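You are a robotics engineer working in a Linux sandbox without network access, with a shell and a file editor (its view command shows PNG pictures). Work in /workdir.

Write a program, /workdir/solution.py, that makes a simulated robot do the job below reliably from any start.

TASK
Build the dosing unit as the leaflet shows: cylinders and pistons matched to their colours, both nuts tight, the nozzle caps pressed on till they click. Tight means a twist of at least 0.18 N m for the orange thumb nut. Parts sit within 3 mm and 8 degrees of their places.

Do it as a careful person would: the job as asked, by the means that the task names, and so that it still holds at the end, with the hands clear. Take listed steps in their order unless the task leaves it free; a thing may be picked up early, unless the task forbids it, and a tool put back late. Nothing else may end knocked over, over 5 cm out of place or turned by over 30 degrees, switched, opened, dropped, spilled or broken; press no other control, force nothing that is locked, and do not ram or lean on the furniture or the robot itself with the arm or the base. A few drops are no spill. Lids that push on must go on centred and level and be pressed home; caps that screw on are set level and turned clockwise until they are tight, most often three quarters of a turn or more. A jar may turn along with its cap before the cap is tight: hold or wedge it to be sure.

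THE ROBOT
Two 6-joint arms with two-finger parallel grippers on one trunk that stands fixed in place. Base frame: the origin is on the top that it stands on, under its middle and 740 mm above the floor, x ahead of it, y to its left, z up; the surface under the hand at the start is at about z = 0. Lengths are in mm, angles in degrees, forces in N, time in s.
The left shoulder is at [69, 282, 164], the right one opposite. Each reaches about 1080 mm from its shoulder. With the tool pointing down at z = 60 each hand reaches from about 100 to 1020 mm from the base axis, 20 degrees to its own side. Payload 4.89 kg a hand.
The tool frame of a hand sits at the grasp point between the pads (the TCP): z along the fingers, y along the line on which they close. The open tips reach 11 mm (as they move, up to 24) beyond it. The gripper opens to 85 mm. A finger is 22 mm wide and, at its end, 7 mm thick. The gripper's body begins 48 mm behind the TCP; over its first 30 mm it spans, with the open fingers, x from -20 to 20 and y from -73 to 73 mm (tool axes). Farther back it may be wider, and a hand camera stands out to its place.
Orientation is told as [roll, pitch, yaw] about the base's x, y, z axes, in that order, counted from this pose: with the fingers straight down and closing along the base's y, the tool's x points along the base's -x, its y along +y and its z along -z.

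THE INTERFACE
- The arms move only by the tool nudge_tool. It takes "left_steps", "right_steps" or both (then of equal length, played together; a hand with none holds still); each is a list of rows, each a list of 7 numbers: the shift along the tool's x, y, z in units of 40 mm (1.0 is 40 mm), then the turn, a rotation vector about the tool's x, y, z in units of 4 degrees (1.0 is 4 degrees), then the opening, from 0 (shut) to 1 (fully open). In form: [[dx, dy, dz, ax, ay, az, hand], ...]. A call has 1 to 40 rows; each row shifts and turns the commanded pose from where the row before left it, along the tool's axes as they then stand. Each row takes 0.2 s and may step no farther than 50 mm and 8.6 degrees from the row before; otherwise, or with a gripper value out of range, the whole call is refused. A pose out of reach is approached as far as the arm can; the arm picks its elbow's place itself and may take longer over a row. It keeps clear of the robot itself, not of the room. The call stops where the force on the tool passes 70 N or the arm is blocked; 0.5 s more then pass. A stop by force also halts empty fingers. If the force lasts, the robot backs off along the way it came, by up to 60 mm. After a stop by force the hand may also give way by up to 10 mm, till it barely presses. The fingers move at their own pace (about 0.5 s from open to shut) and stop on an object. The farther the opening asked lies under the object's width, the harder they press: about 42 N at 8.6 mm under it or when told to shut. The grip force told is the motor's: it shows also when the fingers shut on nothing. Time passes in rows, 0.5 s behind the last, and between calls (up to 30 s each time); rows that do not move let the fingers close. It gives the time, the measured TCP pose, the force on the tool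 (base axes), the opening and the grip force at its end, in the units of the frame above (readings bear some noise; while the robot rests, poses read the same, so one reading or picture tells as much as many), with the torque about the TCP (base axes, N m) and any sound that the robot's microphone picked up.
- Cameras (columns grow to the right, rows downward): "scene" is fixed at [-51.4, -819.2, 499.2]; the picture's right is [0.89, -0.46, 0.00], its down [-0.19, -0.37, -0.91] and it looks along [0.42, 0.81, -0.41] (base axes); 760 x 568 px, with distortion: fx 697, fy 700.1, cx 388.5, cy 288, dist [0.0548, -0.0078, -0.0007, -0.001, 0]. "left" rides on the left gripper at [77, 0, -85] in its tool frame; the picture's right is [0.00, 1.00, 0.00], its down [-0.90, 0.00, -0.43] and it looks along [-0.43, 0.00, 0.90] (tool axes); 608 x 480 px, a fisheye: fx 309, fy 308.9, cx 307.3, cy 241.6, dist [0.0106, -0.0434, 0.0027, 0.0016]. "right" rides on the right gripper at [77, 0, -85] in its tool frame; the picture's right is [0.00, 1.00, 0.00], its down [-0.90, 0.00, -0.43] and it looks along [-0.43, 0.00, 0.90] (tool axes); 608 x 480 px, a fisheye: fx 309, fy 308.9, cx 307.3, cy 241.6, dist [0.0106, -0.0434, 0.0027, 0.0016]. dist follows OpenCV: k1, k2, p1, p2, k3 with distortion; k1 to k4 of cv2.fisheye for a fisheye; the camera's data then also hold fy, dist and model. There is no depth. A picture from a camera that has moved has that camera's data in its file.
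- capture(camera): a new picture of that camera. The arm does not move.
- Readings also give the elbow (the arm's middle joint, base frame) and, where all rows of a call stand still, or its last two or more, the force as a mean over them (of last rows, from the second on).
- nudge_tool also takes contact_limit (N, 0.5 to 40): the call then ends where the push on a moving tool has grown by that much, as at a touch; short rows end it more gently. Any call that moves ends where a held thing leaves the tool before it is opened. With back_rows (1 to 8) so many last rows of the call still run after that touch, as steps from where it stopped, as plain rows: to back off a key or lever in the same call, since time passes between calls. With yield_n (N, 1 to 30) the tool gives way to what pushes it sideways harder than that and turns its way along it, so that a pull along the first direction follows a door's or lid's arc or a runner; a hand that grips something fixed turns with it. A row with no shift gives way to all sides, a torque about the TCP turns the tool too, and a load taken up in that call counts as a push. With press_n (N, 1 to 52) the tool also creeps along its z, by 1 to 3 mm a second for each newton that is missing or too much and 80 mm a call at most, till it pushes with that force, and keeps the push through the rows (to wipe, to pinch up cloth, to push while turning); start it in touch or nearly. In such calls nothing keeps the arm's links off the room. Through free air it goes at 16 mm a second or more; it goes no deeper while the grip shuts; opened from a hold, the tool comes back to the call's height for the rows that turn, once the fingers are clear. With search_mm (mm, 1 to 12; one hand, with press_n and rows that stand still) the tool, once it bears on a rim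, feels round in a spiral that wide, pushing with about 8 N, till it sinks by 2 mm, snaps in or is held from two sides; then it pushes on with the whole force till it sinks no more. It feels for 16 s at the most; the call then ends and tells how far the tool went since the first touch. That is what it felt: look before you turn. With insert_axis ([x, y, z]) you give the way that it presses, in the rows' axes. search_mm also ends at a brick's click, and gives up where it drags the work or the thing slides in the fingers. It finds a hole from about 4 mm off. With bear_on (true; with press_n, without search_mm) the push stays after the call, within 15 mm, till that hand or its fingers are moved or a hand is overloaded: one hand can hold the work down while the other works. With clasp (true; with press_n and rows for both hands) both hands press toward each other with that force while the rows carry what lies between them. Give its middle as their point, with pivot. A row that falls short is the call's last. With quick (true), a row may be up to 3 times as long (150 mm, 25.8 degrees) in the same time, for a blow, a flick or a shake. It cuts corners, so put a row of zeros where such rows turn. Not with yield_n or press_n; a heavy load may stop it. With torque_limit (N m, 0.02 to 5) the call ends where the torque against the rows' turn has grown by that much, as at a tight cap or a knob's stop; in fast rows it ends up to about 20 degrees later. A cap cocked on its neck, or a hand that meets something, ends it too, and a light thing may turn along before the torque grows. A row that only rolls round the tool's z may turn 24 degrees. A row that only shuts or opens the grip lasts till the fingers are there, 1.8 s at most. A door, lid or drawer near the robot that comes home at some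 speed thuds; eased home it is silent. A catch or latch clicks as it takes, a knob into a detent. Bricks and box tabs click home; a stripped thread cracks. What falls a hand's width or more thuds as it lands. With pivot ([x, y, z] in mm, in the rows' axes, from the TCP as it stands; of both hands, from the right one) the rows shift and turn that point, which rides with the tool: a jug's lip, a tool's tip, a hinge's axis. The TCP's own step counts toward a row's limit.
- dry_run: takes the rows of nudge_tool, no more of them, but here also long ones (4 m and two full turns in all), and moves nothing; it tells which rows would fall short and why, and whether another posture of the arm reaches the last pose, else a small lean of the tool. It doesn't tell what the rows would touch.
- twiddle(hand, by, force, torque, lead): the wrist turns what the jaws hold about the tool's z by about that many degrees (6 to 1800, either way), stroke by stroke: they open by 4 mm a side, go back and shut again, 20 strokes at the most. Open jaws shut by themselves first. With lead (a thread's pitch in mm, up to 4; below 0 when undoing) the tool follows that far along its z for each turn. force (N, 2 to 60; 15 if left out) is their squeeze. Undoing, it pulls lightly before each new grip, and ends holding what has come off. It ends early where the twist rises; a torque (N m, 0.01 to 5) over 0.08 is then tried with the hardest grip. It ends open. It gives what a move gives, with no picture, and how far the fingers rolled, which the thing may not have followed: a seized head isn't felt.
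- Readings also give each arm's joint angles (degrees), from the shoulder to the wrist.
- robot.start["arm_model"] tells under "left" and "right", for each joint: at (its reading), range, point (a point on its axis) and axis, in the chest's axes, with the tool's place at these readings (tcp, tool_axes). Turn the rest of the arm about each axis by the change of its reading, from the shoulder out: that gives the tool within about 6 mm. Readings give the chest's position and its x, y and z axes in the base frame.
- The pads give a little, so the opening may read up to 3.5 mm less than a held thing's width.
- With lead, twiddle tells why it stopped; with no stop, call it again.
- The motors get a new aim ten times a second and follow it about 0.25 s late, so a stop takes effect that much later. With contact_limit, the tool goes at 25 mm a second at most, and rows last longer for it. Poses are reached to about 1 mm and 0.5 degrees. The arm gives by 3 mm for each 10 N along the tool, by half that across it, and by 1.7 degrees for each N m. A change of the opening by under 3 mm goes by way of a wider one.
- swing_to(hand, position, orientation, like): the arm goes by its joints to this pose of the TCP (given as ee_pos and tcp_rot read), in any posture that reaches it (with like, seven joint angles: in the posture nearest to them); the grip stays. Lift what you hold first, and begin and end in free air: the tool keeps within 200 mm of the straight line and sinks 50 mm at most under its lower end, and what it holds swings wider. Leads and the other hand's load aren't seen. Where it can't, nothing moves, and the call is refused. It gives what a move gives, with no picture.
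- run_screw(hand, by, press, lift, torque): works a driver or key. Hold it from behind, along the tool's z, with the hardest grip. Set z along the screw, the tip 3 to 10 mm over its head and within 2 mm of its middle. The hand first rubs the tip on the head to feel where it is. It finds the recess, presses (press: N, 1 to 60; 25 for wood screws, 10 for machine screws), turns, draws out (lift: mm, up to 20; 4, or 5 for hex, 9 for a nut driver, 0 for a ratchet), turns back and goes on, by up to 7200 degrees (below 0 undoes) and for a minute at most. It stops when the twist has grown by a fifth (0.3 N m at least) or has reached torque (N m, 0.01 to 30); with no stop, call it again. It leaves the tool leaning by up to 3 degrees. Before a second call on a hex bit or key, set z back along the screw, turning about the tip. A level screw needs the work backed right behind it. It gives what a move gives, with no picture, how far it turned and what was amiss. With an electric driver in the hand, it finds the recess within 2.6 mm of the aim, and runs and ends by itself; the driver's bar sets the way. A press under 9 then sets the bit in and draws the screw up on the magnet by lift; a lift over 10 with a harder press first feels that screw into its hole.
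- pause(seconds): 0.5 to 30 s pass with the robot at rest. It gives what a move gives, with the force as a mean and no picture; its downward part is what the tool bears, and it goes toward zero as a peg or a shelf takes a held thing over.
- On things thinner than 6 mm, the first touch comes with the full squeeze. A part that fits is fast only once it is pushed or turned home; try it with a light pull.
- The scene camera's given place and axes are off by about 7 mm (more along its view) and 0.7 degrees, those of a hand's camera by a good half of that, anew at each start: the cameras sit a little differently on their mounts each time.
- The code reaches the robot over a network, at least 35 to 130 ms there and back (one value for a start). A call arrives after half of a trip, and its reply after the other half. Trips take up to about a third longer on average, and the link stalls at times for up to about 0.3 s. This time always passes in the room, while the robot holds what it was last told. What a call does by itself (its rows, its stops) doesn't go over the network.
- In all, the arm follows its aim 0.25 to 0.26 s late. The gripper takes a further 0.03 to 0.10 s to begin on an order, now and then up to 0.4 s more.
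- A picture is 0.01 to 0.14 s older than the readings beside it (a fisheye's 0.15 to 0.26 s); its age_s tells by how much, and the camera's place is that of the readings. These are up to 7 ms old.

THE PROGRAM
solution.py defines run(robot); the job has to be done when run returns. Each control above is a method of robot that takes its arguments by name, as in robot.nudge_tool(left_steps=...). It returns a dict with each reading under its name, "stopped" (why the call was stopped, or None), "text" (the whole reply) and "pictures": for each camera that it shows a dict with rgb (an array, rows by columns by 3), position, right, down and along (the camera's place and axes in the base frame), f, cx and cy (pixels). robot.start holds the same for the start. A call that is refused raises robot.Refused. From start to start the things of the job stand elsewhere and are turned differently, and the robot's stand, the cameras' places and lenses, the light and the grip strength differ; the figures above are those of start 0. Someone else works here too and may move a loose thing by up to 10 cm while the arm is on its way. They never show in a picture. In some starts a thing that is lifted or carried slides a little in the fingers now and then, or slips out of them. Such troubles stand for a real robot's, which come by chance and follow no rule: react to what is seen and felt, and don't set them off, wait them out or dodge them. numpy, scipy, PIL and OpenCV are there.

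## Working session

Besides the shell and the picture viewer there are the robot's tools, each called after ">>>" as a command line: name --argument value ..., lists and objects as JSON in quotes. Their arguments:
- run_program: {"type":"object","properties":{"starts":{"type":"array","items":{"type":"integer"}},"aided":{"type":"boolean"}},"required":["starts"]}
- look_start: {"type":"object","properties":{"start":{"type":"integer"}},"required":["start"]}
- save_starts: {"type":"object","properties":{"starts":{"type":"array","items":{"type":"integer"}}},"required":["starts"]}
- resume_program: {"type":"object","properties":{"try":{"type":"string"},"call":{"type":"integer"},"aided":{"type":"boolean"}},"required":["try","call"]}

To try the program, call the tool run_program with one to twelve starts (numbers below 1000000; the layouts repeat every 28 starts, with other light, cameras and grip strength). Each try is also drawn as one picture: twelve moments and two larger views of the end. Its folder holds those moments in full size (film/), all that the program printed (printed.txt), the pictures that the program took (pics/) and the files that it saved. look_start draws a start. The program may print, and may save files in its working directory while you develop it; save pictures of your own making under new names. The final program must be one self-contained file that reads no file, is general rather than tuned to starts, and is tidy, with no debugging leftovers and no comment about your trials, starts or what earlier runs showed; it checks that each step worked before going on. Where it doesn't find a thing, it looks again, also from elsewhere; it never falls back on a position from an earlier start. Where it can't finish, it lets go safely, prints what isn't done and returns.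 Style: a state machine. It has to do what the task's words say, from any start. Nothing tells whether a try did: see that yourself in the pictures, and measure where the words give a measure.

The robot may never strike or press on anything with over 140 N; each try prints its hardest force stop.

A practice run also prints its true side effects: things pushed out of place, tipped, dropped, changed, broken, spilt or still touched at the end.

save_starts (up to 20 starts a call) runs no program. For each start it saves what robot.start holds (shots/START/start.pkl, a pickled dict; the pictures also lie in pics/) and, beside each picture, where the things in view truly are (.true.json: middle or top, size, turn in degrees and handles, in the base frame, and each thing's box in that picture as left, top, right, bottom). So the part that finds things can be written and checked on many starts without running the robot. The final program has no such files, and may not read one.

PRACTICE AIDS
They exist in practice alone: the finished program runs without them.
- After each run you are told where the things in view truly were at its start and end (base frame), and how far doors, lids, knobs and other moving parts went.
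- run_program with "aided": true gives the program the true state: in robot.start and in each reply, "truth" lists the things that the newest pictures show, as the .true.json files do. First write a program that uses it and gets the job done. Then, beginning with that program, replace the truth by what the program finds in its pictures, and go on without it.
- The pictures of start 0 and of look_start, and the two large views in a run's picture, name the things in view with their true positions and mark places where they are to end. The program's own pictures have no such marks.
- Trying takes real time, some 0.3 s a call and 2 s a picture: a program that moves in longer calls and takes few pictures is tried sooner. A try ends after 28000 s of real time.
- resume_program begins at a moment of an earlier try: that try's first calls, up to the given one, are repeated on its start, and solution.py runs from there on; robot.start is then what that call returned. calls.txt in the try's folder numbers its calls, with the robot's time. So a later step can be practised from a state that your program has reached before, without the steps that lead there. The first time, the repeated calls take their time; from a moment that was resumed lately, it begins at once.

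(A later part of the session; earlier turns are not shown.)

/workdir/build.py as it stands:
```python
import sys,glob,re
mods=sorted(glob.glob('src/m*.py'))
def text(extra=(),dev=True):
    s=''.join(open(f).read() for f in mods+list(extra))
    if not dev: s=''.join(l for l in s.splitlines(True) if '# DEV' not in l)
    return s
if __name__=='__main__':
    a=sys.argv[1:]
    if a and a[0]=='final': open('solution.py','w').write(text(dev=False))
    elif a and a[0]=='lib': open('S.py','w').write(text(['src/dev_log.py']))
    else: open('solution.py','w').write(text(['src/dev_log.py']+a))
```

```bash
cd /workdir && cat src/m8_job.py src/dev_job.py src/dev_log.py
```

```text
# ---------------------------------------------------------------- the job

OUTLOOKS = [((330, -370, 330), 0), ((470, -340, 330), 0), ((470, -110, 330), 0), ((290, -90, 330), 0),
            ((210, -150, 330), -120)]  # of the right hand: place and yaw
RING_LOOKS = [((0, 0, 240), -90, 0), ((0, 0, 150), -90, 0), ((-10, 0, 140), 0, 0), ((0, 0, 150), 90, 0),
              ((-80, 0, 190), 0, 30), ((-80, 0, 330), 0, 0)]  # from the middle ring: place, yaw and tilt
SECOND_LOOKS = [np.array(shift) for shift in ((0.0, 0, 0), (-35, 30, 10), (25, -35, 20))]
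NUDGES = [np.zeros(3)] * 2 + [size * heading(turn) for size, step in ((1.5, 90), (3, 60)) for turn in range(0, 360, step)]
MOST_TRIES = 8
NUT_TWIST, THREAD_PITCH = 0.3, 1.0


def mirrored(side, frame):
    return MIRROR[side] @ frame @ MIRROR[side]


def centred(grip, hold):
    """A part's frame in the tool's, once the closing fingers have drawn it square between them."""
    square = rotation(np.degrees(np.cross(grip[:3, :3] @ hold.axes[:, 1], Y))) @ grip[:3, :3]
    return pose(carry(grip, hold.point) * [1, 0, 1] - square @ hold.point, square)


def probing(travel):
    """Depths for a way down that is slow at its start and its end."""
    depths = [0.0]
    while depths[-1] < travel:
        depths.append(min(travel, depths[-1] + (3 if 10 < depths[-1] < travel - 7 else 1.2)))
    return depths[1:] + [travel]


class Job:
    """The state machine: each state is a method that gives the next state, and the last gives None."""

    def __init__(self, robot):
        readings = dict(robot.start)
        self.arms = {side: Arm(robot, side, readings) for side in SIDES}
        self.world = self.plan = None
        self.grip = None  # the frame of the held part in the tool's
        self.source = None  # where the held part was taken from
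        self.hunches = []  # (part, place): where a missing part was last seen, or half seen
        self.examined = []  # places that have had a close look
        self.tours = collections.Counter()  # how often the table was searched for each shape

    def run(self):
        state = self.survey
        while state:
            try:
                state = state()
            except Setback as setback:
                print(f'{state.__name__}: {setback}')
                state = self.finish if state in (self.survey, self.let_go) else self.recover

    # ------------------------------------------------------------ what several states share

    @property
    def arm(self):
        return self.arms[self.plan.side]

    @property
    def part(self):
        return self.plan.part

    @property
    def step(self):
        """The parts that are left of the leaflet's present step."""
        waiting = [part for part in self.world.parts if not part.seated]
        return [part for part in waiting if part.shape is waiting[0].shape]

    @property
    def pick_pose(self):
        return grip_pose(self.part.frame @ self.plan.turn, self.plan.hold)

    @property
    def height(self):
        """How far the held part is above its target."""
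        return (self.arm.tool @ self.grip)[2, 3] - self.plan.target.frame[2, 3]

    @property
    def bound_for_seat(self):
        return norm(self.plan.target.frame[:3, 3] - self.part.seat[:3, 3]) < 1

    def room(self, arm, without=None):
        other = self.arms[SIDES[arm.side]]
        return room_for(self.world, arm.side, solve_joints(other.side, other.tool, slack=180), without)

    def travel(self, arm, goal, load=None):
        """Takes an arm to a tool pose, clear of all that is known; tells whether there was a way."""
        spheres = None if load is None else carry_spheres(self.grip, load.shape.spheres)
        stations = self.room(arm, load).route(arm.aim, goal, max(arm.gap, arm.opening * FULL_GAP), spheres)
        if stations:
            arm.sweep(stations)
        return bool(stations)

    def make_way(self, side, park=PARKS[0]):
        """Parks the arm that is not on this side."""
        other = self.arms[SIDES[side]]
        goal = tool_pose(other.side, park)
        if apart(other.tool, goal)[0] > 10 and not self.travel(other, goal):
            raise Setback(f'the {other.side} arm has no free way to its resting place')

    def look_from(self, side, goals):
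        """A list with the view from the first of some tool poses that an arm can get to; empty if there is none."""
        arm, room = self.arms[side], room_for(self.world, side, PARKS[0])
        for goal in goals:
            if room.clearance(goal, FULL_GAP) > 10:
                self.make_way(side)
                arm.opening = 1.0
                if self.travel(arm, goal):
                    return [arm.look()]
        return []

    def look_round(self, place):
        """Close views of a place from a few sides."""
        views = []
        for side in sorted(SIDES, key=lambda side: norm(place - carry(MIRROR[side], ARM_FOOT))):
            for yaw in (-70, 0, 70, 130, -130):
                if len(views) < 3:
                    views += self.look_from(side, [pointing_down(place * [1, 1, 0] - back * heading(yaw) + Z * height, yaw)
                                                   for height in (150, 210, 280) for back in (10, 70)])
        return views

    def take_stock(self, views, wanted, enough=CLEAR_MATCH):
        """Gives a frame to each of some missing parts that the views show, and notes what they only hint at."""
        world, leads = self.world, {}
        for part in sorted(wanted, key=lambda part: part.shape is NOZZLE):
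            kind = part.shape, part.colour
            if kind not in leads:
                leads[kind] = search_bar(views, world) if part.shape is BAR else search(*kind, views, world)
            taken = Solids(TRUNK + [solid for other in world.parts for solid in other.solids])
            for mark, frame in leads[kind]:
                key = carry(frame, Z * part.shape.key_height)
                if taken.distances(key[None]).min() < 0.6 * part.shape.radius:
                    continue
                log('   lead', part, round(mark, 2), key, frame[:3, 2])  # DEV
                if mark > enough:
                    world.put(part, frame)
                    break
                known = self.examined + [place for _, place in self.hunches]
                if mark > FAINT_MATCH and all(norm(key - place) > 40 for place in known):
                    self.hunches.append((part, key))

    def lose(self, part, place):
        part.frame = None
        self.hunches.insert(0, (part, place))

    def judge_seat(self, part, views, fastened):
        """Notes whether the views show a part home in its seat, or part of the way in."""
        height = sight_in_seat(part, views, self.world)
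        if height is not None:
            part.frame = shifted(part.seat, Z * max(0, height))
            part.seated = height < 2.5 and (fastened or part.shape is not NUT)
        return height is not None

    # ------------------------------------------------------------ the states

    def survey(self):
        """Looks the table over with both hands, finds the base and calibrates the cameras on its rings."""
        for arm in self.arms.values():
            arm.rise(400 - arm.tool[2, 3])
            arm.swing(tool_pose(arm.side, PARKS[0]))
        views = []
        for arm in self.arms.values():
            own, found = [], None
            for shift in SECOND_LOOKS:
                own += [arm.look_from(mirrored(arm.side, pointing_down(place + shift, yaw))) for place, yaw in OUTLOOKS]
                rings = [numbers for numbers, _ in filter(None, map(find_rings, own))]
                if rings:
                    centre = pose(np.median(rings, axis=0)[:3])
                    for place, yaw, tilt in RING_LOOKS:
                        look = pose(place + shift / 3, rotation(Z * yaw) @ rotation(-Y * tilt) @ TOOL_DOWN)
                        own.append(arm.look_from(centre @ mirrored(arm.side, look)))
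                    found = calibrate(arm.eye, own)
                if found:
                    break
            arm.swing(tool_pose(arm.side, PARKS[0]))
            if not found:
                raise Setback('the base with its three rings was not found')
            views += own
        for view in views:
            view.update()
        world = self.world = World(found[0], views)
        world.parts = parts_of_unit(*found)
        self.take_stock(views, world.parts)
        for part in world.parts:
            if part.shape is BAR and part.frame is not None and part.frame[2, 3] > BAR_REST / 2:
                world.fixtures += rest_solids(part.frame)
        world.add_strangers()
        return self.choose

    def choose(self):
        """Picks a part of the leaflet's present step, and plans how to move it."""
        self.plan = None
        if not self.step or any(part.tries >= MOST_TRIES for part in self.step):
            return self.finish
        known = [part for part in self.step if part.frame is not None]
        if len(known) < len(self.step) and self.tours[self.step[0].shape] < len(SECOND_LOOKS):
            return self.find
        if not known:
            print(f'the {self.step[0]} was not found')
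            return self.finish
        self.plan = make_plan(self.world, known)
        if self.plan is None:
            print(f'no grip was found for the {known[0]}')
            known[0].tries += 2
            known[0].bumps = []
            self.lose(known[0], known[0].key)
            return self.find
        self.part.tries += 1
        return self.approach

    def find(self):
        """Looks for the step's missing parts: closely where there is a hunch, else all over the table."""
        wanted = [part for part in self.step if part.frame is None]
        hunches = [hunch for hunch in self.hunches if any(hunch[0].shape is part.shape and hunch[0].colour == part.colour for part in wanted)]
        if hunches:
            self.hunches = [hunch for hunch in self.hunches if hunch is not hunches[0]]
            self.examined.append(hunches[0][1])
            views = self.look_round(hunches[0][1])
        else:
            shift = SECOND_LOOKS[-1 - self.tours[wanted[0].shape] % len(SECOND_LOOKS)]
            self.tours[wanted[0].shape] += 1
            views = [view for side in SIDES for place, yaw in OUTLOOKS
                     for view in self.look_from(side, [mirrored(side, pointing_down(place + shift, yaw))])]
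        for part in wanted:
            near = witnesses(views, carry(part.seat, Z * part.shape.length), self.world.screens, most=3)
            if part.tries and near:
                self.judge_seat(part, near, fastened=False)
        self.take_stock(views, [part for part in wanted if part.frame is None])
        return self.choose

    def approach(self):
        """Brings the hand over the part, and makes sure that it lies as it was thought to."""
        arm, part, plan = self.arm, self.part, self.plan
        self.make_way(plan.side, plan.park)
        arm.opening = plan.pick_gap / FULL_GAP
        planned = self.pick_pose
        if not self.travel(arm, shifted(planned, Z * HOVER)):
            raise Setback(f'the {arm.side} arm has no free way to the {part}')
        view = arm.look()
        if norm(part.frame[:2, 3] - part.seat[:2, 3]) < 1:
            return self.grasp
        if not recheck(part, view, self.world):
            print(f'the {part} is not where it was seen')
            self.lose(part, part.key)
            self.take_stock([view], [part], SURE_MATCH)
            return self.choose
        shift, turn = apart(planned, self.pick_pose)
        if turn > 15 or shift > 15 or self.room(arm, part).shaft(self.pick_pose, plan.pick_gap) < LEAST_CLEARANCE / 2:
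            return self.choose
        return self.grasp

    def grasp(self):
        """Lowers the fingers round the part and shuts them."""
        arm, part, plan, goal = self.arm, self.part, self.plan, self.pick_pose
        above = shifted(goal, Z * (HOVER - 15))
        arm.line_to(above)
        arm.settle(above, 1.2)
        if arm.feel_down(np.linspace(0, HOVER - 15, 10)[1:], 5) and arm.tool[2, 3] > goal[2, 3] + 2:
            part.bumps += [box(arm.tool @ pose((0, side * (arm.gap / 2 + 3.5), finger_reach(arm.gap))), (-8, -3, -3), (8, 3, 3))
                           for side in (1, -1)]
            raise Setback(f'the fingers met something on their way down to the {part}')
        arm.settle(goal, 1.3)
        arm.open_to(0)
        if abs(arm.gap - plan.hold.width) > 3:
            raise Setback(f'the fingers shut to {arm.gap:.0f} mm instead of holding the {part}')
        self.grip = centred(inverse(arm.tool) @ part.frame @ plan.turn, plan.hold)
        self.source = arm.tool @ self.grip
        arm.look()  # DEV
        return self.insert if norm(self.source[:2, 3] - plan.target.frame[:2, 3]) < 3 else self.transfer

    def transfer(self):
        """Carries the part over its target."""
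        arm, target = self.arm, self.plan.target
        arm.rise(HOVER)
        over = shifted(target.frame, Z * (target.mouth + 25 - target.frame[2, 3])) @ inverse(self.grip)
        if not self.travel(arm, over, self.part):
            raise Setback(f'there is no free way to carry the {self.part}')
        arm.look()  # DEV
        return self.insert

    def insert(self):
        """Lowers the part into its place; where it meets a rim, tries again a little to the side."""
        arm, part, plan, target = self.arm, self.part, self.plan, self.plan.target
        entry = target.mouth + 3 - target.frame[2, 3]
        for number, nudge in enumerate(NUDGES):
            if number or self.height > entry:
                goal = shifted(target.frame, nudge + Z * entry) @ inverse(self.grip)
                arm.line_to(goal)
                arm.settle(goal, 0.9, self.grip[:3, 3])
            arm.feel_down(probing(self.height - (plan.lift or -2.5)), target.push)
            log('insert', part, 'nudge', nudge, 'height', round(self.height, 1), 'lift', plan.lift, 'off', (arm.tool @ self.grip)[:2, 3] - target.frame[:2, 3], arm.heard)  # DEV
            if self.bound_for_seat and part.shape is NUT:
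                if self.height < 7:
                    return self.tighten
            elif self.height < plan.lift + 2.5 or 'snap' in arm.heard or not self.bound_for_seat:
                return self.release
            arm.look()  # DEV
            arm.rise(entry - self.height)
        raise Setback(f'the {part} does not go into its place')

    def tighten(self):
        """Runs the nut down its stud till the twist rises."""
        arm, home = self.arm, self.plan.target.frame @ inverse(self.grip)
        for _ in range(6):
            stopped = arm.call('twiddle', hand=arm.side, by=1800, force=15, torque=NUT_TWIST, lead=THREAD_PITCH)
            arm.opening = arm.gap / FULL_GAP
            if stopped:
                break
            arm.line_to(pose(home[:3, 3] + Z * max(1.5, self.height), arm.tool[:3, :3]))
        if not stopped or 'torque asked' not in stopped:
            raise Setback(f'the nut did not get tight: {stopped or "it keeps turning"}')
        return self.release

    def release(self):
        """Lets go, draws back and looks whether the part stays where it belongs."""
        arm, part, plan = self.arm, self.part, self.plan
        arm.open_to(plan.place_gap)
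        self.grip, part.frame, part.bumps = None, plan.target.frame, []
        arm.rise(HOVER)
        view = arm.look()
        if not self.bound_for_seat:
            if not recheck(part, view, self.world):
                self.lose(part, part.key)
                self.take_stock([view], [part], SURE_MATCH)
        elif not self.judge_seat(part, [view], fastened=True) or not part.seated:
            place = part.key
            if not self.judge_seat(part, self.look_round(place), fastened=True):
                print(f'the {part} did not stay in its place')
                self.lose(part, place)
        return self.choose

    def recover(self):
        """After a setback: takes a part that is still held back to where it came from."""
        if self.plan is None:
            self.step[0].tries += 2
            return self.choose
        plan = self.plan
        self.arm.look()  # DEV
        self.part.failed.append((plan.side, id(plan.hold)))
        held = self.grip is not None and abs(self.arm.gap - plan.hold.width) < 3 and self.arm.opening == 0
        if held and norm(self.source[:2, 3] - plan.target.frame[:2, 3]) > 3:
            self.plan = plan._replace(target=Target(self.source, self.source[2, 3], 0, 4), lift=0, place_gap=plan.pick_gap)
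            return self.transfer
        return self.let_go

    def let_go(self):
        """Opens the hand, draws it back, and notes that the part has to be looked for."""
        arm, part = self.arm, self.part
        place = part.key if self.grip is None and part.frame is not None else arm.tool[:3, 3]
        if self.grip is not None and abs(arm.gap - self.plan.hold.width) < 3:
            arm.feel_down(np.arange(4, arm.tool[2, 3], 4.0), 4)
        arm.open_to(self.plan.pick_gap)
        self.grip = None
        self.lose(part, place)
        arm.rise(HOVER)
        return self.choose

    def finish(self):
        """Takes both hands away and tells what is not done."""
        for side in SIDES if self.world else ():
            try:
                self.make_way(side)
            except Setback as setback:
                print(setback)
        left = [str(part) for part in self.world.parts if not part.seated] if self.world else ['all parts']
        print('Not done: ' + ', '.join(left) if left else 'The dosing unit is built.')
        return None


def run(robot):
    Job(robot).run()


DEV = dict(state='', job=None, n=0, pics=0)
def _wrap_state(name):
    f = getattr(Job, name)
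    def g(self):
        DEV['state'], DEV['job'] = name, self
        r = self.arms['left'].readings; t = time.process_time()
        try:
            out = f(self)
        except Setback as e:
            log(f'!! SETBACK in {name}: {e}'); raise
        finally:
            if time.process_time() - t > 8: log(f'   ({name} took {time.process_time() - t:.0f}s cpu)')
        if name == 'survey':
            log('base', self.world.base[:3, 3], bearing(self.world.base[:3, 0]), 'wall', self.world.wall, 'strangers', len(self.world.strangers))
            for p in self.world.parts: log('  ', p, None if p.frame is None else (p.key, p.axis))
        if name == 'choose' and out == self.approach:
            p = self.plan; h = p.hold
            log(f'== t{r["t"]:.0f} call {DEV["n"]} {p.part} {p.part.key} {p.side} c{p.cost:.0f} slant', 'F' if h.depth < 0 else 'N' if h.width < 5 else round(np.degrees(np.arctan2(h.axes[2, 0], -h.axes[2, 2]))), f'g{p.pick_gap - h.width:.0f}/{p.place_gap - h.width:.0f} lift {p.lift} to', p.target.frame[:3, 3])
        if name in ('find', 'recover', 'finish'): log(f'** {name} done t{r["t"]:.0f} call {DEV["n"]}')
        return out
    g.__name__ = name
    setattr(Job, name, g)
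for _n in [n for n, f in vars(Job).items() if callable(f) and f.__code__.co_argcount == 1 and n not in ('run', 'make_way') and not n.startswith('_')]: _wrap_state(_n)
_call = Arm.call
def _dev_call(self, control, **kw):
    s = _call(self, control, **kw); DEV['n'] += 1; r = self.readings
    if 'calls' not in LOG: LOG['calls'] = open('moves.txt', 'w')
    print(DEV['n'], DEV['state'], control, self.side, len(kw.get(self.side + '_steps', [])), 't', r['t'], r[self.side + '_ee_pos'], r[self.side + '_tcp_rot'], 'F', r[self.side + '_force'], 'M', r[self.side + '_wrist_torque'], 'gap', self.gap, r[self.side + '_grasp_force'], self.heard, s or '', file=LOG['calls'], flush=True)
    if control == 'twiddle' or (s and (DEV['state'] != 'insert' or 'as much as was asked' not in s)): log('   ', DEV['n'], control, s and s[:110], r[self.side + '_ee_pos'], self.gap, self.heard)
    if control == 'twiddle': print(r['text'], file=LOG['calls'])
    return s
Arm.call = _dev_call
def _dev_look(self):
    r = self.robot.capture(camera=self.side); DEV['n'] += 1; DEV['pics'] += 1
    job = DEV['job']; plan = job.plan
    if 'meta' not in LOG: LOG['meta'] = open('meta.jsonl', 'w')
    L = lambda a: None if a is None else np.round(a, 4).tolist()
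    m = dict(tag=DEV['state'], call=DEV['n'], side=self.side, tool=self.tool.tolist(), gap=self.gap, t=self.readings['t'], truth=r.get('truth'), correction=L(self.eye.correction), grip=L(job.grip))
    if plan: m.update(part=job.world.parts.index(plan.part), name=str(plan.part), frame=L(plan.part.frame), target=L(plan.target.frame), point=L(plan.hold.point), haxes=L(plan.hold.axes), width=plan.hold.width, lift=float(plan.lift),
                      parts=[(L(p.frame), bool(p.seated)) for p in job.world.parts])
    print(json.dumps(m), file=LOG['meta'], flush=True)
    return View(self.eye, r['pictures'][self.side], self.tool, self.gap)
Arm.look = _dev_look
_print = print
def print(*a, **k):
    _print(*a, **k)
    if not k and 'f' in LOG: _print('PRINT', *a, file=LOG['f'], flush=True)


import json, time, os
np.set_printoptions(precision=2, suppress=True, linewidth=200)
LOG = {}
def log(*a):
    if os.path.basename(os.getcwd()) == 'workdir': return print(*a)
    if 'f' not in LOG: LOG['f'] = open('log.txt', 'w')
    print(*a, file=LOG['f'], flush=True)
```

```bash
cd /workdir; cat t_m.py t_p.py t_s.py dv.py fake.py; ls runs runs/015*
```

```text
import sys,re,json,glob,numpy as np
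d=glob.glob('runs/'+sys.argv[1]+'*')[0]; a,b=map(int,sys.argv[2:4]); pat=sys.argv[4] if len(sys.argv)>4 else ''
M={m['call']:m for m in map(json.loads,open(d+'/meta.jsonl'))}
L={int(l.split()[0]):l for l in open(d+'/moves.txt')}
for n in range(a,b+1):
    if n in M:
        m=M[n]; T=np.array(m['tool']); s=f'{n} PIC {m["tag"]}'
        if m.get('grip') is not None and m['truth']:
            sh=m['name'].split()[-1]; ln=dict(cylinder=55.8,piston=70.3,bar=8,nut=17.8,nozzle=59,cap=16)[sh]
            F=T@np.array(m['grip']); c=F[:3,3]+F[:3,2]*ln/2
            t=min(m['truth'],key=lambda t:np.linalg.norm(t['centre']-c)); s+=f' est {c.round(2)} true {t["centre"]} tilt {t.get("tilt")} {t["name"]}'
        print(s)
    elif n in L and re.search(pat,L[n]): print(re.sub(r'stopped in row (\d+).*',r'STOP\1',L[n].strip().replace('nudge_tool ','')))
import sys,glob,os,json
from util import *
# montage of pictures of a run: t_p.py run scale crop(x0,y0,x1,y1|-) calls...
d=glob.glob('runs/'+sys.argv[1]+'*')[0]; k=float(sys.argv[2]); box=None if sys.argv[3]=='-' else list(map(int,sys.argv[3].split(',')))
M=[json.loads(l) for l in open(d+'/meta.jsonl')]
fs=sorted((f for f in glob.glob(d+'/pics/*.png') if not os.path.basename(f).startswith('000_')), key=lambda f:int(os.path.basename(f).split('_')[0]))
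F={m['call']:(f,m) for f,m in zip(fs,M)}; ims=[]
for c in map(int,sys.argv[4:]):
    f,m=F[min(F,key=lambda n:abs(n-c))]; im=load(f)
    if box: im=im[box[1]:box[3],box[0]:box[2]]
    im=cv2.resize(im,None,fx=k,fy=k,interpolation=cv2.INTER_CUBIC); ims.append(label(im.copy(),f'{m["call"]} {m["tag"]}',s=.5))
n=max(1,min(len(ims),1300//ims[0].shape[1]))
while len(ims)%n: ims.append(ims[0]*0)
save('v/p.png',np.vstack([np.hstack(ims[i:i+n]) for i in range(0,len(ims),n)]))
import sys,re,json,glob,numpy as np
LN=dict(cylinder=55.8,piston=70.3,bar=8,nut=17.8,nozzle=59,cap=16)
for d in sorted(glob.glob('runs/'+sys.argv[1]+'*')):
    print(d); last=None
    for m in map(json.loads,open(d+'/meta.jsonl')):
        if m.get('grip') is None or not m['truth']: continue
        T=np.array(m['tool']); sh=m['name'].split()[-1]; F=T@np.array(m['grip']); c=F[:3,3]+F[:3,2]*LN[sh]/2
        C=[t for t in m['truth'] if sh in t['name']]
        if not C: print('  ',m['call'],m['tag'],m['name'],'not in view'); continue
        t=min(C,key=lambda t:np.linalg.norm(t['centre']-c)); e=(t['centre']-c)@T[:3,:3]; tilt=np.degrees(np.arccos(np.clip(F[2,2],-1,1)))
        if (np.linalg.norm(e)>float(sys.argv[2]) or abs(tilt-t.get('tilt',0))>2.5) and m['tag']!='release': print('  ',m['call'],m['tag'],m['name'],'err in tool',e.round(1),'tilt est/true',tilt.round(1),t.get('tilt'),'gap',m['gap'])
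from util import *
PAL=np.array([[70,110,150],[190,190,190],[20,20,20],[255,230,0],[0,200,0],[255,0,0],[255,130,0],[170,0,255],[0,255,255],[90,60,60]],np.uint8)
import importlib, sys
def views(S, run, tags=None):
    "rebuilds the views of a run with module S"
    d=glob.glob(f'runs/{run}*')[0]
    fs=sorted((f for f in glob.glob(d+'/pics/*.png') if not os.path.basename(f).startswith('000_')), key=lambda f:int(os.path.basename(f).split('_')[0]))
    M=[json.loads(l) for l in open(d+'/meta.jsonl')]
    eyes={'left':S.Eye(),'right':S.Eye()}; out=[]
    for f,m in zip(fs,M):
        if tags and m['tag'] not in tags: continue
        p=json.load(open(f[:-3]+'json')); p['rgb']=load(f)
        v=S.View(eyes[m['side']],p,np.array(m['tool']),m['gap']); v.meta=m; v.side=m['side']; v.rgb=p['rgb']; out.append(v)
    for v in out: v.update()
    return out
def oldviews(S):
    "views of the early start-0 runs, calibrated"
    eyes={'left':S.Eye(),'right':S.Eye()}
    def get(n,run='009'):
        D=pickle.load(open(glob.glob(f'runs/{run}*/{n}.pkl')[0],'rb')); s=list(D['pictures'])[0]; d=D['read']
        T=S.pose(d[s+'_ee_pos'],S.Rotation.from_euler('xyz',d[s+'_tcp_rot'],degrees=True).as_matrix()@S.TOOL_DOWN)
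        v=S.View(eyes[s],D['pictures'][s],T,d[s+'_finger_gap']); v.side=s; return v
    get('g07','007'); get('g16','007')
    S.calibrate(eyes['right'],[get('g%02d'%i,'007') for i in range(6)]); S.calibrate(eyes['left'],[get('g%02d'%i,'007') for i in (10,11,12,15,13)]+[get('cyly_t'),get('cylg_h')])
    return get
def draw(v,P,k=6,pad=10,box=None,im=None,col=(255,0,255),gain=1.):
    u=v.project(P); lo=np.maximum(u.min(0)-pad,0).astype(int); hi=(u.max(0)+pad).astype(int)
    if box is not None: lo=np.array(box[:2]); hi=np.array(box[2:])
    im=np.clip(up((v.image if im is None else im)[lo[1]:hi[1],lo[0]:hi[0]],k)*gain,0,255).astype(np.uint8).copy()
    for q in (u-lo+.5)*k-.5: cv2.circle(im,(int(q[0]*16),int(q[1]*16)),20,col,-1,cv2.LINE_AA,4)
    return im
KN={'pump cylinder':'CYLINDER','piston':'PISTON','orange thumb nut':'NUT','purple nozzle cap':'CAP','filling nozzle':'NOZZLE'}
def survey(S,run):
    V=views(S,run,('survey','ring')); pr=S.log; S.log=lambda *a:None; U={}
    for side in ('left','right'):
        W=[v for v in V if v.side==side and v.meta['tag'] in ('survey','ring')]; U[side]=S.calibrate(W[0].eye,W)
    S.log=pr
    for v in V: v.update()
    return V,U
def truth(S,V):
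    T={(t['name'],tuple(t['centre'])):t for v in V for t in v.meta['truth']}; out=[]
    for t in T.values():
        k=[b for a,b in KN.items() if t['name'].endswith(a)]
        if not k: continue
        sh=getattr(S,k[0]); col=getattr(S,t['name'].split()[0].upper(),S.GREY)
        ax=S.rotation(S.Z*t['yaw'])@S.rotation(S.X*t['tilt'])@S.Z
        out.append((sh,col,np.array(t['centre'])-ax*sh.length/2,ax))
    return out
import S,pickle,time,sys
from S import *
from dv import KN
from lay import things
BX=[425,425,325,425,375,425,425,375,325,375,425,325,425,375,425,375,425,375,425,375,425,425,425,425,425,425,425,375]
BY=[-110,-60,40,-160,40,-60,-60,-10,40,-60,-60,-110,-110,-110,40,-10,-60,-110,-60,-160,40,-160,-110,-10,-60,40,-60,-110]
class M: pass
def world_of(i):
    T=things(i); lf=[t for t in T.values() if t['name']=='leaflet']; base=level_frame(BX[i],BY[i],0,0)
    w=World.__new__(World); w.base=base; w.wall=BX[i]+319
    c,yaw=(lf[0]['centre'],lf[0]['yaw']+90) if lf else ([BX[i]+211,BY[i],0],0)
    L=level_frame(c[0],c[1],0,yaw)@pose(-96*X); half,slope=215,265/np.cos(np.radians(28))
    w.fixtures=TRUNK+base_solids(base)+[box(ORIGIN,(w.wall,-2000,0),(2000,2000,2000)),box(L@pose(-X,rotation(Y*28)),(0,-half,0),(90,half,slope+8)),box(L,(15,-half,0),(260,half,12))]
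    w.strangers=[box(base@pose((62,0,0)) if i==26 else base,(-70.5,-310.5,0),(14.5,-169.5,28)),box(pose((400,BY[i]+680,0)),(-300,-50,0),(300,50,285))]+[pillar(base,x,y,0,25,r) for x,y,r in [(-97,-357,17),(-97,-427,17),(-105,-497,19),(-18,-350,13),(42,-350,13),(72,-410,13),(2,-410,13)]]
    w.screens=Solids(w.fixtures); w.parts=parts_of_unit(base,{3:-1,4:0,5:1})
    for t in T.values():
        k=[b for a,b in KN.items() if t['name'].endswith(a)]
        if 'bar' in t['name']:
            p=w.parts[6]; p.frame=level_frame(*t['centre'][:2],12,t['yaw']+90); w.fixtures+=rest_solids(p.frame)
        if not k: continue
        sh=getattr(S,k[0]); col=getattr(S,t['name'].split()[0].upper(),S.GREY)
        ax=S.rotation(S.Z*t['yaw'])@S.rotation(S.X*t['tilt'])@S.Z
        if i==13 and sh is PISTON and t['tilt']: ax=slanted(bearing(np.array([71.84,-295.34])-t['centre'][:2]),6.2)
        if t['tilt']==25: ax=slanted(160,65)
        p=[p for p in w.parts if p.shape is sh and p.colour==col and p.frame is None][0]
        f=axial_frame(np.array(t['centre'])-ax*sh.length/2,ax); p.frame=f
        f[2,3]+=sh.rest_height(ax)-p.key[2]
    w.mat=M(); xs,ys=np.arange(90,850,3.),np.arange(-760,620,3.); w.mat.cells=lattice(xs,ys,[0.]).reshape(len(xs),len(ys),3); w.mat.free=np.ones(w.mat.cells.shape[:2],bool)
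    return w
def slant(h): return 'F' if h.depth<0 else 'N' if h.width<5 else round(np.degrees(np.arctan2(h.axes[2,0],-h.axes[2,2])))
DRAW=True
def top(w,p,i):
    from util import save,label
    g=lattice(np.arange(110,-110,-1.),np.arange(110,-110,-1.),[0.])+p.key*[1,1,0]; im=np.zeros((len(g),3))+60
    for z in (3,8,20,35,60,90,130,180):
        for so,c in ((w.solids(p),np.array([1,1,1])),(p.solids,np.array([1.6,1.2,0]))):
            im[Solids(so).distances(g+z*Z).min(0)<0]=c*(90+z*.9)
    save(f'v/top_{i:02d}_{p.shape.name}{int(p.key[0])}.png',label(np.clip(im,0,255).reshape(220,220,3).astype(np.uint8),f'{i} {p.key[:2].round()}',s=.4))
if __name__=='__main__':
  for i in map(int,sys.argv[1:]):
    w=world_of(i); o=f'{i}: '; t0=time.time(); at={s:tool_pose(s,PARKS[0]) for s in SIDES}; bad=''
    for n in range(20):
        todo=[p for p in w.parts if not p.seated]
        if not todo: break
        group=[p for p in todo if p.shape is todo[0].shape]; best=None
        best=make_plan(w,group)
        if not best and DRAW: top(w,group[0],i)
        if not best: o+=f' NONE {[(str(p),p.key.round()) for p in group]}'; group[0].frame=group[0].seat; group[0].seated=True; continue
        p,pl=best.part,best; direct=norm(pl.target.frame[:3,3]-p.seat[:3,3])<1
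        if pl.cost>(30 if p.shape is NOZZLE else 12) or not direct: o+=f' | {p} {pl.side[0]}{"*" if pl.park[0]<-50 else ""} c{pl.cost:.0f} b{slant(pl.hold)} g{pl.pick_gap-pl.hold.width:.0f}/{pl.place_gap-pl.hold.width:.0f} l{pl.lift:.0f}'+('' if direct else f' STAGE {p.key.round()}')
        room=room_for(w,pl.side,pl.park,p); f=p.frame@pl.turn; g=grip_pose(f,pl.hold); grip=inverse(g)@f
        hover=shifted(g,Z*HOVER); over=shifted(pl.target.frame@inverse(grip),Z*(pl.target.mouth-pl.target.frame[2,3]+25))
        r1=room.route(at[pl.side],hover,pl.pick_gap); r2=room.route(hover,over,pl.hold.width,carry_spheres(grip,p.shape.spheres))
        if r1 is None or r2 is None: o+=f' [route {p} {r1 and len(r1)} {r2 and len(r2)}]'
        at[pl.side]=shifted(over,Z*30); at[SIDES[pl.side]]=tool_pose(SIDES[pl.side],pl.park)
        p.frame=pl.target.frame; p.seated=direct
    print(o,'  %.0fs'%(time.time()-t0),flush=True)
runs:
003_start2
004_start0
005_start0
007_start0
008_start0
009_start0
010_start0
011_start0
012_start2802
012_start2805
012_start2808
012_start2813
012_start2825
012_start2827
013_start2800
013_start2801
013_start2803
014_start2803
015_start2801
015_start2802
015_start2804
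015_start2805
015_start2806
015_start2807
015_start2808
015_start2809
015_start2810
015_start2811
015_start2812
015_start2813

runs/015_start2801:
calls.txt
film
film.png
log.txt
meta.jsonl
moves.txt
pics
printed.txt
solution.py

runs/015_start2802:
calls.txt
film
film.png
log.txt
meta.jsonl
moves.txt
pics
printed.txt
solution.py

runs/015_start2804:
calls.txt
film
film.png
log.txt
meta.jsonl
moves.txt
pics
printed.txt
solution.py

runs/015_start2805:
calls.txt
film
film.png
log.txt
meta.jsonl
moves.txt
pics
printed.txt
solution.py

runs/015_start2806:
calls.txt
film
film.png
log.txt
meta.jsonl
moves.txt
pics
printed.txt
solution.py

runs/015_start2807:
calls.txt
film
film.png
log.txt
meta.jsonl
moves.txt
pics
printed.txt
solution.py

runs/015_start2808:
calls.txt
film
film.png
log.txt
meta.jsonl
moves.txt
pics
printed.txt
solution.py

runs/015_start2809:
calls.txt
film
film.png
log.txt
meta.jsonl
moves.txt
pics
printed.txt
solution.py

runs/015_start2810:
calls.txt
film
film.png
log.txt
meta.jsonl
moves.txt
pics
printed.txt
solution.py

runs/015_start2811:
calls.txt
film
film.png
log.txt
meta.jsonl
moves.txt
pics
printed.txt
solution.py

runs/015_start2812:
calls.txt
film
film.png
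log.txt
meta.jsonl
moves.txt
pics
printed.txt
solution.py

runs/015_start2813:
calls.txt
film
film.png
log.txt
meta.jsonl
moves.txt
pics
printed.txt
solution.py
```

```bash
cd /workdir && grep -n "" runs/015_start2802/log.txt | tail -42 | cut -c1-190; echo; grep -n "" runs/015_start2813/log.txt | tail -12 | cut -c1-190; python3 t_m.py 015_start2813 90 125 | tail -14 | cut -c1-200
```

```text
93:recheck nozzle 0.29 0.47 [373.73 319.85   7.9 ] [ 0.02 -1.    0.  ]
94:   other 0.95 0.71 [370.66 320.08   7.9 ] [-0.02 -1.    0.  ]
95:== t824 call 254 nozzle [370.66 320.08   7.9 ] left c18 slant -45 g14/8 lift 15.0 to [256.97  93.92  32.  ]
96:recheck nozzle 0.99 0.7 [370.34 320.2    7.9 ] [-0.02 -1.    0.  ]
97:insert nozzle nudge [0. 0. 0.] height 14.1 lift 15.0 off [0.31 0.34] 
98:   seat nozzle shift [-0.36 -0.16  1.25] share 0.68 True
99:== t866 call 271 nozzle [370.9   34.08   7.9 ] left c19 slant F g14/8 lift 0.0 to [375.  362.    7.9]
100:recheck nozzle 0.03 0.17 [368.42  33.29   7.9 ] [ 0.24 -0.97  0.  ]
101:   other 0.48 0.34 [370.02  34.92  17.29] [ 0.32  0.15 -0.94]
102:PRINT the nozzle is not where it was seen
103:   seat nozzle shift [-0.16  0.1  32.97] share 0.13 True
104:   lead nozzle 0.73 [370.74  33.97   7.9 ] [ 0.24 -0.97  0.  ]
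105:   lead nozzle 0.58 [ 368.73 -321.12    7.9 ] [ 0.19 -0.98  0.  ]
106:   lead nozzle 0.4 [372.35  35.27  17.16] [ 0.37 -0.13 -0.92]
107:   lead nozzle 0.38 [370.72  29.47  17.13] [ 0.4  -0.01 -0.92]
108:** find done t890 call 279
109:   lead nozzle 0.8 [371.59  33.65  10.73] [ 0.14  0.9  -0.42]
110:** find done t908 call 286
111:PRINT no grip was found for the nozzle
112:   seat nozzle shift [-0.37  0.31 32.91] share 0.2 True
113:   lead nozzle 0.75 [370.88  33.93   7.9 ] [ 0.23 -0.97  0.  ]
114:** find done t934 call 293
115:== t934 call 293 nozzle [370.88  33.93   7.9 ] left c19 slant F g14/8 lift 0.0 to [375.  362.    7.9]
116:recheck nozzle 0.05 0.17 [368.94  33.2    7.9 ] [ 0.27 -0.96  0.  ]
117:   other 0.33 0.27 [373.16  31.03   7.9 ] [-0.04  1.    0.  ]
118:PRINT the nozzle is not where it was seen
119:   seat nozzle shift [-0.1   0.41 32.63] share 0.22 True
120:   lead nozzle 0.79 [370.83  33.9    7.9 ] [ 0.24 -0.97  0.  ]
121:** find done t956 call 301
122:== t956 call 301 nozzle [370.83  33.9    7.9 ] left c20 slant F g14/8 lift 0.0 to [375.  362.    7.9]
123:recheck nozzle 0.03 0.22 [368.31  33.05   7.9 ] [ 0.21 -0.98  0.  ]
124:   other 0.5 0.43 [372.86  32.58  17.15] [ 0.38  0.11 -0.92]
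125:PRINT no grip was found for the nozzle
126:   seat nozzle shift [-0.12  0.05 32.64] share 0.18 True
127:   lead nozzle 0.75 [370.75  33.82   7.9 ] [ 0.24 -0.97  0.  ]
128:** find done t987 call 309
129:== t987 call 309 nozzle [370.75  33.82   7.9 ] left c20 slant F g14/8 lift 0.0 to [375.  362.    7.9]
130:recheck nozzle 0.1 0.12 [370.72  33.26   7.9 ] [ 0.27 -0.96  0.  ]
131:   other 0.29 0.22 [375.33  26.12   7.9 ] [-0.05 -1.    0.  ]
132:PRINT the nozzle is not where it was seen
133:PRINT Not done: nozzle, cap, cap, cap
134:** finish done t1006 call 312

63:recheck green piston 1.0 0.8 [285.51 289.59  11.77] [-0.01  0.99  0.11]
64:!! SETBACK in transfer: the right arm did not get through: it fell short
65:PRINT transfer: the right arm did not get through: it fell short
66:** recover done t315 call 160
67:!! SETBACK in transfer: the right arm did not get through: it fell short
68:PRINT transfer: the right arm did not get through: it fell short
69:** recover done t316 call 162
70:    163 nudge_tool stopped in row 9 (right hand): the force on the tool changed by as much as was asked; the commanded pose now l [287.0, 296.3, 31.2] 21.6 
71:!! SETBACK in let_go: the right arm did not get through: it fell short
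72:PRINT let_go: the right arm did not get through: it fell short
73:PRINT Not done: green piston, drive bar, nut, nut, nozzle, nozzle, nozzle, cap, cap, cap
74:** finish done t333 call 167
112 insert right 2 t 229.9 [374.7, -163.5, 143.3] [0.0, 0.0, 15.0] F [0.1, -0.4, -1.0] M [-0.01, 0.0, 0.05] gap 21.9 40.9
113 insert right 25 t 235.5 [375.8, -163.9, 97.2] [-0.1, -0.2, 14.7] F [0.3, -0.1, 0.1] M [0.0, 0.0, 0.0] gap 21.9 41.1
114 release right 1 t 236.4 [375.8, -163.9, 97.2] [-0.1, -0.2, 14.7] F [0.3, 0.0, -0.5] M [0.0, 0.0, 0.0] gap 29.9 0.1
115 release right 7 t 238.4 [375.3, -163.7, 145.9] [-0.1, -0.2, 14.7] F [-0.5, 0.1, -0.3] M [-0.01, 0.0, -0.02] gap 29.9 0.0
116 PIC release
117 approach right 10 t 241.7 [239.7, -294.5, 123.4] [0.1, 15.1, 15.1] F [-0.4, -0.6, 0.6] M [0.0, 0.01, 0.03] gap 35.5 0.0
118 PIC approach
119 grasp right 6 t 243.6 [239.9, -296.5, 109.1] [0.1, 15.1, 15.0] F [0.6, 0.2, -0.3] M [-0.02, -0.02, 0.01] gap 35.5 0.0
120 grasp right 9 t 246.0 [239.5, -295.7, 73.0] [0.1, 15.1, 15.1] F [0.5, 0.4, 0.5] M [0.01, -0.01, 0.0] gap 35.5 0.1
121 grasp right 1 t 247.0 [239.5, -295.7, 73.1] [0.1, 15.1, 15.1] F [-0.1, -0.2, 0.5] M [0.01, -0.01, -0.01] gap 22.1 40.8
122 PIC grasp est [ 234.52 -296.98   35.15] true [235.0, -297.0, 36.0] tilt 0 red piston
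123 transfer right 7 t 249.0 [239.8, -295.2, 123.6] [0.0, 14.9, 15.1] F [0.0, -0.7, -0.3] M [-0.01, -0.02, 0.01] gap 22.1 40.9
124 transfer right 12 t 252.1 [377.4, -52.3, 167.1] [-0.3, 15.1, 44.7] F [0.2, 0.0, -0.9] M [-0.01, -0.01, 0.02] gap 22.1 40.6
125 PIC transfer est [373.88 -56.06 129.15] true [374.0, -56.0, 130.0] tilt 0 red piston
```

```bash
cd /workdir && python3 t_m.py 015_start2813 148 167 | cut -c1-200; sed -n 55,63p runs/015_start2813/log.txt | cut -c1-170; python3 t_p.py 015_start2802 1 - 273 295 303 311
```

```text
148 approach right 13 t 304.6 [290.2, 304.3, 74.1] [0.3, 25.3, 89.8] F [-0.2, 0.0, -0.7] M [0.02, 0.0, 0.03] gap 36.3 0.2
149 PIC approach
150 grasp right 6 t 305.9 [289.9, 302.6, 72.0] [0.4, 25.4, 89.8] F [0.5, 0.1, 0.5] M [-0.01, -0.01, 0.03] gap 36.3 0.1
151 grasp right 2 t 306.7 [289.9, 302.6, 72.1] [0.4, 25.4, 89.8] F [0.6, -0.5, 0.4] M [0.0, 0.01, -0.02] gap 36.3 0.1
152 grasp right 2 t 307.5 [289.9, 302.6, 72.0] [0.4, 25.4, 89.8] F [0.7, 1.5, -0.8] M [-0.01, -0.03, 0.02] gap 36.3 0.1
153 grasp right 2 t 308.2 [289.9, 302.6, 72.0] [0.4, 25.4, 89.8] F [0.3, 0.2, -0.5] M [0.0, 0.02, -0.01] gap 36.3 0.2
154 grasp right 9 t 310.6 [289.2, 302.9, 40.1] [0.5, 25.9, 89.8] F [0.2, -0.3, -0.3] M [0.01, 0.01, -0.02] gap 36.3 0.1
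155 grasp right 2 t 311.6 [285.4, 297.1, 31.6] [0.1, 28.9, 90.4] F [0.6, -0.4, -0.1] M [-0.04, -0.01, -0.01] gap 36.3 0.1
156 grasp right 2 t 312.6 [285.0, 297.2, 31.1] [0.1, 28.8, 90.4] F [0.6, 0.1, 0.1] M [0.01, 0.01, 0.0] gap 36.3 0.1
157 grasp right 1 t 313.5 [285.0, 297.2, 31.1] [0.1, 28.9, 90.4] F [-0.9, 0.0, 0.8] M [0.01, 0.0, 0.0] gap 21.6 40.3
158 PIC grasp est [285.14 269.26   9.56] true [285.0, 270.0, 10.0] tilt 84 green piston
159 transfer right 7 t 315.0 [284.2, 297.1, 55.2] [0.1, 28.8, 90.4] F [-0.4, 0.5, -0.5] M [0.02, 0.02, -0.01] gap 21.6 40.4
160 PIC recover est [284.34 269.19  33.61] true [284.0, 270.0, 34.0] tilt 84 green piston
161 transfer right 7 t 316.0 [285.6, 296.7, 59.1] [0.1, 28.8, 90.5] F [0.5, 0.7, -0.7] M [0.02, 0.01, 0.0] gap 21.6 40.9
162 PIC recover est [285.79 268.79  37.51] true [286.0, 270.0, 38.0] tilt 84 green piston
163 let_go right 14 t 318.5 [287.0, 296.3, 31.2] [0.1, 28.8, 90.5] F [0.5, 0.5, 1.0] M [0.01, -0.01, 0.04] gap 21.6 40.3  STOP9
164 let_go right 1 t 319.5 [287.0, 296.3, 31.1] [0.1, 28.9, 90.5] F [0.7, 0.0, -0.4] M [-0.02, -0.01, 0.02] gap 36.4 0.1
165 let_go right 7 t 320.6 [286.1, 295.9, 52.7] [0.1, 28.8, 90.5] F [-0.4, -0.4, 0.6] M [0.02, 0.0, -0.01] gap 36.4 0.1
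166 finish right 40 t 329.5 [537.1, -431.2, 621.8] [-22.1, -18.1, 11.2] F [0.0, -0.1, -0.9] M [-0.03, -0.01, 0.01] gap 36.4 0.1
167 finish right 15 t 333.1 [400.9, -503.0, 396.5] [0.2, -0.1, -30.0] F [0.0, 0.1, -0.1] M [0.02, -0.02, 0.02] gap 36.4 0.0
insert red piston nudge [0. 0. 0.] height 1.8 lift 3.0 off [0.67 0.22] 
   seat red piston shift [ 0.27  0.1  -0.7 ] share 0.83 True
   (choose took 10s cpu)
== t263 call 131 green piston [  72.27 -295.42   11.77] right c8 slant -115 g14/8 lift 0.0 to [285.   234.73   5.76]
recheck green piston 0.95 0.76 [  72.39 -295.47   11.77] [-0.08 -0.99  0.11]
insert green piston nudge [0. 0. 0.] height -0.1 lift 0.0 off [ 0.65 -0.75] 
recheck green piston 0.86 0.82 [285.41 289.56  11.77] [-0.01  0.99  0.11]
== t301 call 147 green piston [285.41 289.56  11.77] right c27 slant -55 g14/8 lift 9.0 to [ 374.94 -109.97   22.  ]
recheck green piston 1.0 0.8 [285.51 289.59  11.77] [-0.01  0.99  0.11]
```

View /workdir/v/p.png

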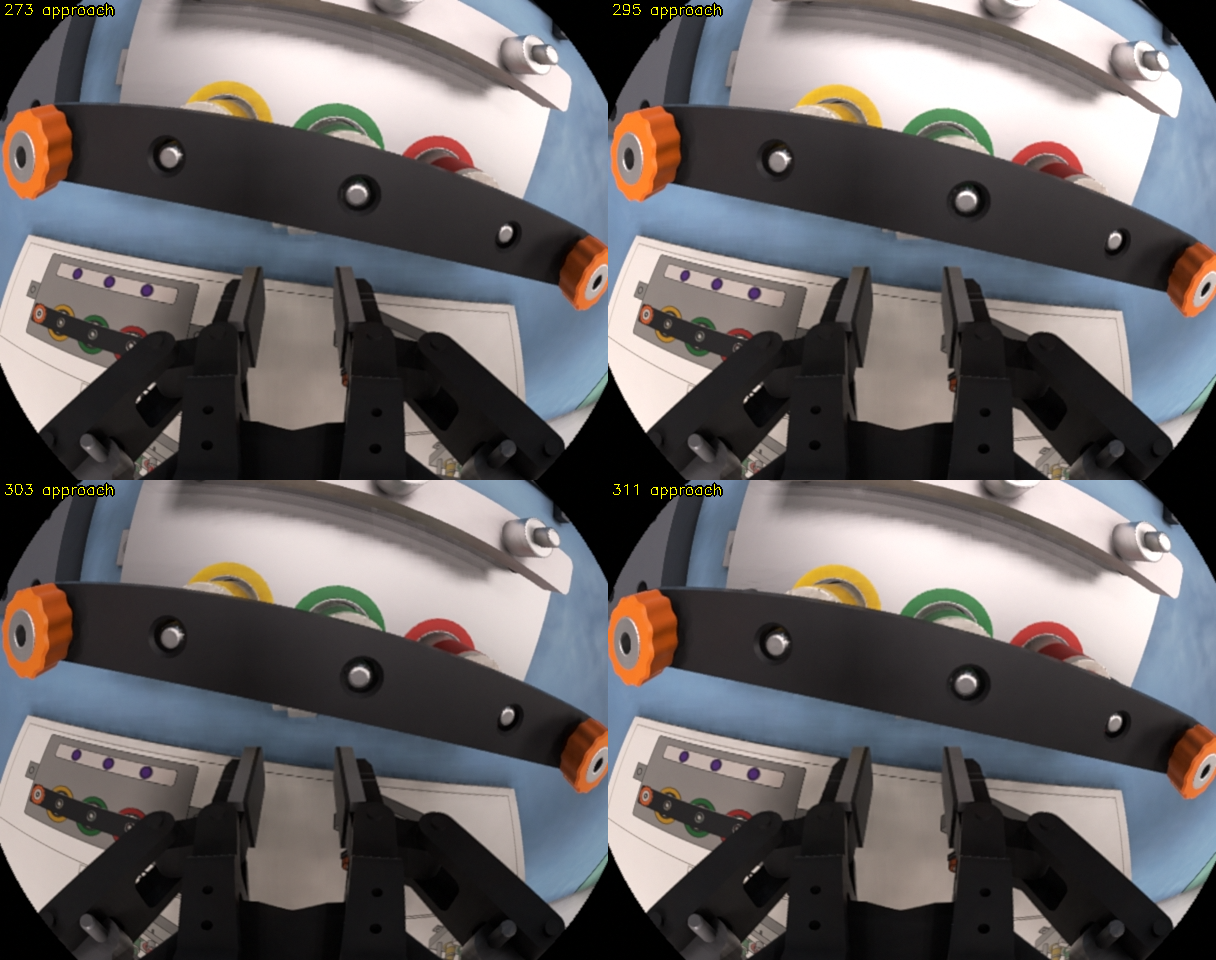

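```bash
cd /workdir && python3 build.py lib && grep -n "SETBACK\|^==\|PRINT" runs/015_start2812/log.txt | cut -c1-170 | tail -42; cat runs/015_start2813/calls.txt | sed -n 148,152p | cut -c1-300
```

```text
37:== t92 call 50 yellow cylinder [605.82 174.43  39.15] left c3 slant 0 g14/8 lift 0.0 to [ 425.09 -163.9    12.  ]
39:PRINT the yellow cylinder is not where it was seen
42:== t139 call 58 yellow cylinder [700.66 177.22  39.15] left c6 slant -15 g14/8 lift 0.0 to [ 425.09 -163.9    12.  ]
44:!! SETBACK in transfer: there is no free way to carry the yellow cylinder
45:PRINT transfer: there is no free way to carry the yellow cylinder
47:!! SETBACK in transfer: there is no free way to carry the yellow cylinder
48:PRINT transfer: there is no free way to carry the yellow cylinder
53:== t189 call 78 yellow cylinder [702.44 175.73  39.15] left c7 slant -25 g14/8 lift 0.0 to [ 425.09 -163.9    12.  ]
67:!! SETBACK in insert: the yellow cylinder does not go into its place
68:PRINT insert: the yellow cylinder does not go into its place
72:== t349 call 168 yellow cylinder [702.33 176.2   39.15] left c10 slant -35 g14/8 lift 0.0 to [ 425.09 -163.9    12.  ]
76:== t381 call 186 green cylinder [317.64 122.19  39.15] left c2 slant 0 g14/8 lift 0.0 to [ 425.09 -109.9    12.  ]
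80:== t411 call 202 red cylinder [261.37 107.98  39.15] left c2 slant 0 g14/8 lift 0.0 to [425.09 -55.9   12.  ]
84:== t441 call 220 yellow piston [ 164.36 -216.11   55.6 ] right c5 slant 0 g14/8 lift 6.0 to [ 425.09 -163.9    22.  ]
88:== t475 call 238 green piston [ 154.54 -353.51   55.6 ] right c10 slant 35 g14/8 lift 3.0 to [ 425.09 -109.9    22.  ]
90:!! SETBACK in grasp: the right arm did not get through: it fell short
91:PRINT grasp: the right arm did not get through: it fell short
95:== t496 call 250 green piston [ 154.54 -353.7    55.6 ] right c11 slant -35 g14/8 lift 3.0 to [ 425.09 -109.9    22.  ]
96:!! SETBACK in approach: the right arm did not get through: it fell short
97:PRINT approach: the right arm did not get through: it fell short
101:== t504 call 256 red piston [ 326.96 -139.11   55.6 ] right c4 slant 0 g14/8 lift 3.0 to [425.09 -55.9   22.  ]
105:== t538 call 272 green piston [ 154.67 -353.64   55.6 ] right c14 slant 45 g14/8 lift 3.0 to [ 425.09 -109.9    22.  ]
110:== t577 call 293 drive bar [270.7  -65.56  16.02] right c4 slant 0 g14/8 lift 0.0 to [ 425.09 -109.9    87.  ]
113:== t603 call 308 nut [424.37 264.61  11.7 ] left c3 slant 0 g14/8 lift 0.0 to [425.1 -11.9  95. ]
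120:== t785 call 328 nut [360.83 184.73  11.7 ] left c3 slant 0 g14/8 lift 0.0 to [ 425.08 -207.9    95.  ]
127:== t966 call 350 nozzle [ 289.82 -378.76    7.9 ] right c17 slant -45 g14/8 lift 15.0 to [357.09 -55.89  32.  ]
131:== t1004 call 368 nozzle [ 477.07 -289.78    7.9 ] right c21 slant -65 g14/8 lift 12.0 to [ 357.09 -109.89   32.  ]
135:== t1039 call 385 nozzle [ 107.83 -267.29    7.9 ] left c25 slant -45 g14/8 lift 15.0 to [ 357.09 -163.89   32.  ]
137:!! SETBACK in grasp: the left arm did not get through: it fell short
138:PRINT grasp: the left arm did not get through: it fell short
142:== t1088 call 402 nozzle [ 357.09 -163.89  100.61] right c4 slant 0 g14/8 lift 6.0 to [ 357.09 -163.89   32.  ]
143:!! SETBACK in grasp: the fingers shut to 0 mm instead of holding the nozzle
144:PRINT grasp: the fingers shut to 0 mm instead of holding the nozzle
149:== t1115 call 417 nozzle [ 494.18 -515.31    7.9 ] right c19 slant -45 g14/8 lift 15.0 to [ 357.09 -163.89   32.  ]
152:PRINT the nozzle is not where it was seen
157:== t1187 call 448 nozzle [ 107.48 -267.22    7.9 ] left c26 slant -55 g14/8 lift 15.0 to [ 357.09 -163.89   32.  ]
159:!! SETBACK in grasp: the left arm did not get through: it fell short
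160:PRINT grasp: the left arm did not get through: it fell short
162:!! SETBACK in let_go: the left arm did not get through: it fell short
163:PRINT let_go: the left arm did not get through: it fell short
164:PRINT the right arm did not get through: it fell short
165:PRINT Not done: nozzle, cap, cap, cap
148 304.6 s nudge_tool
149 304.7 s capture
150 305.9 s nudge_tool
151 306.7 s nudge_tool
152 307.5 s nudge_tool
```

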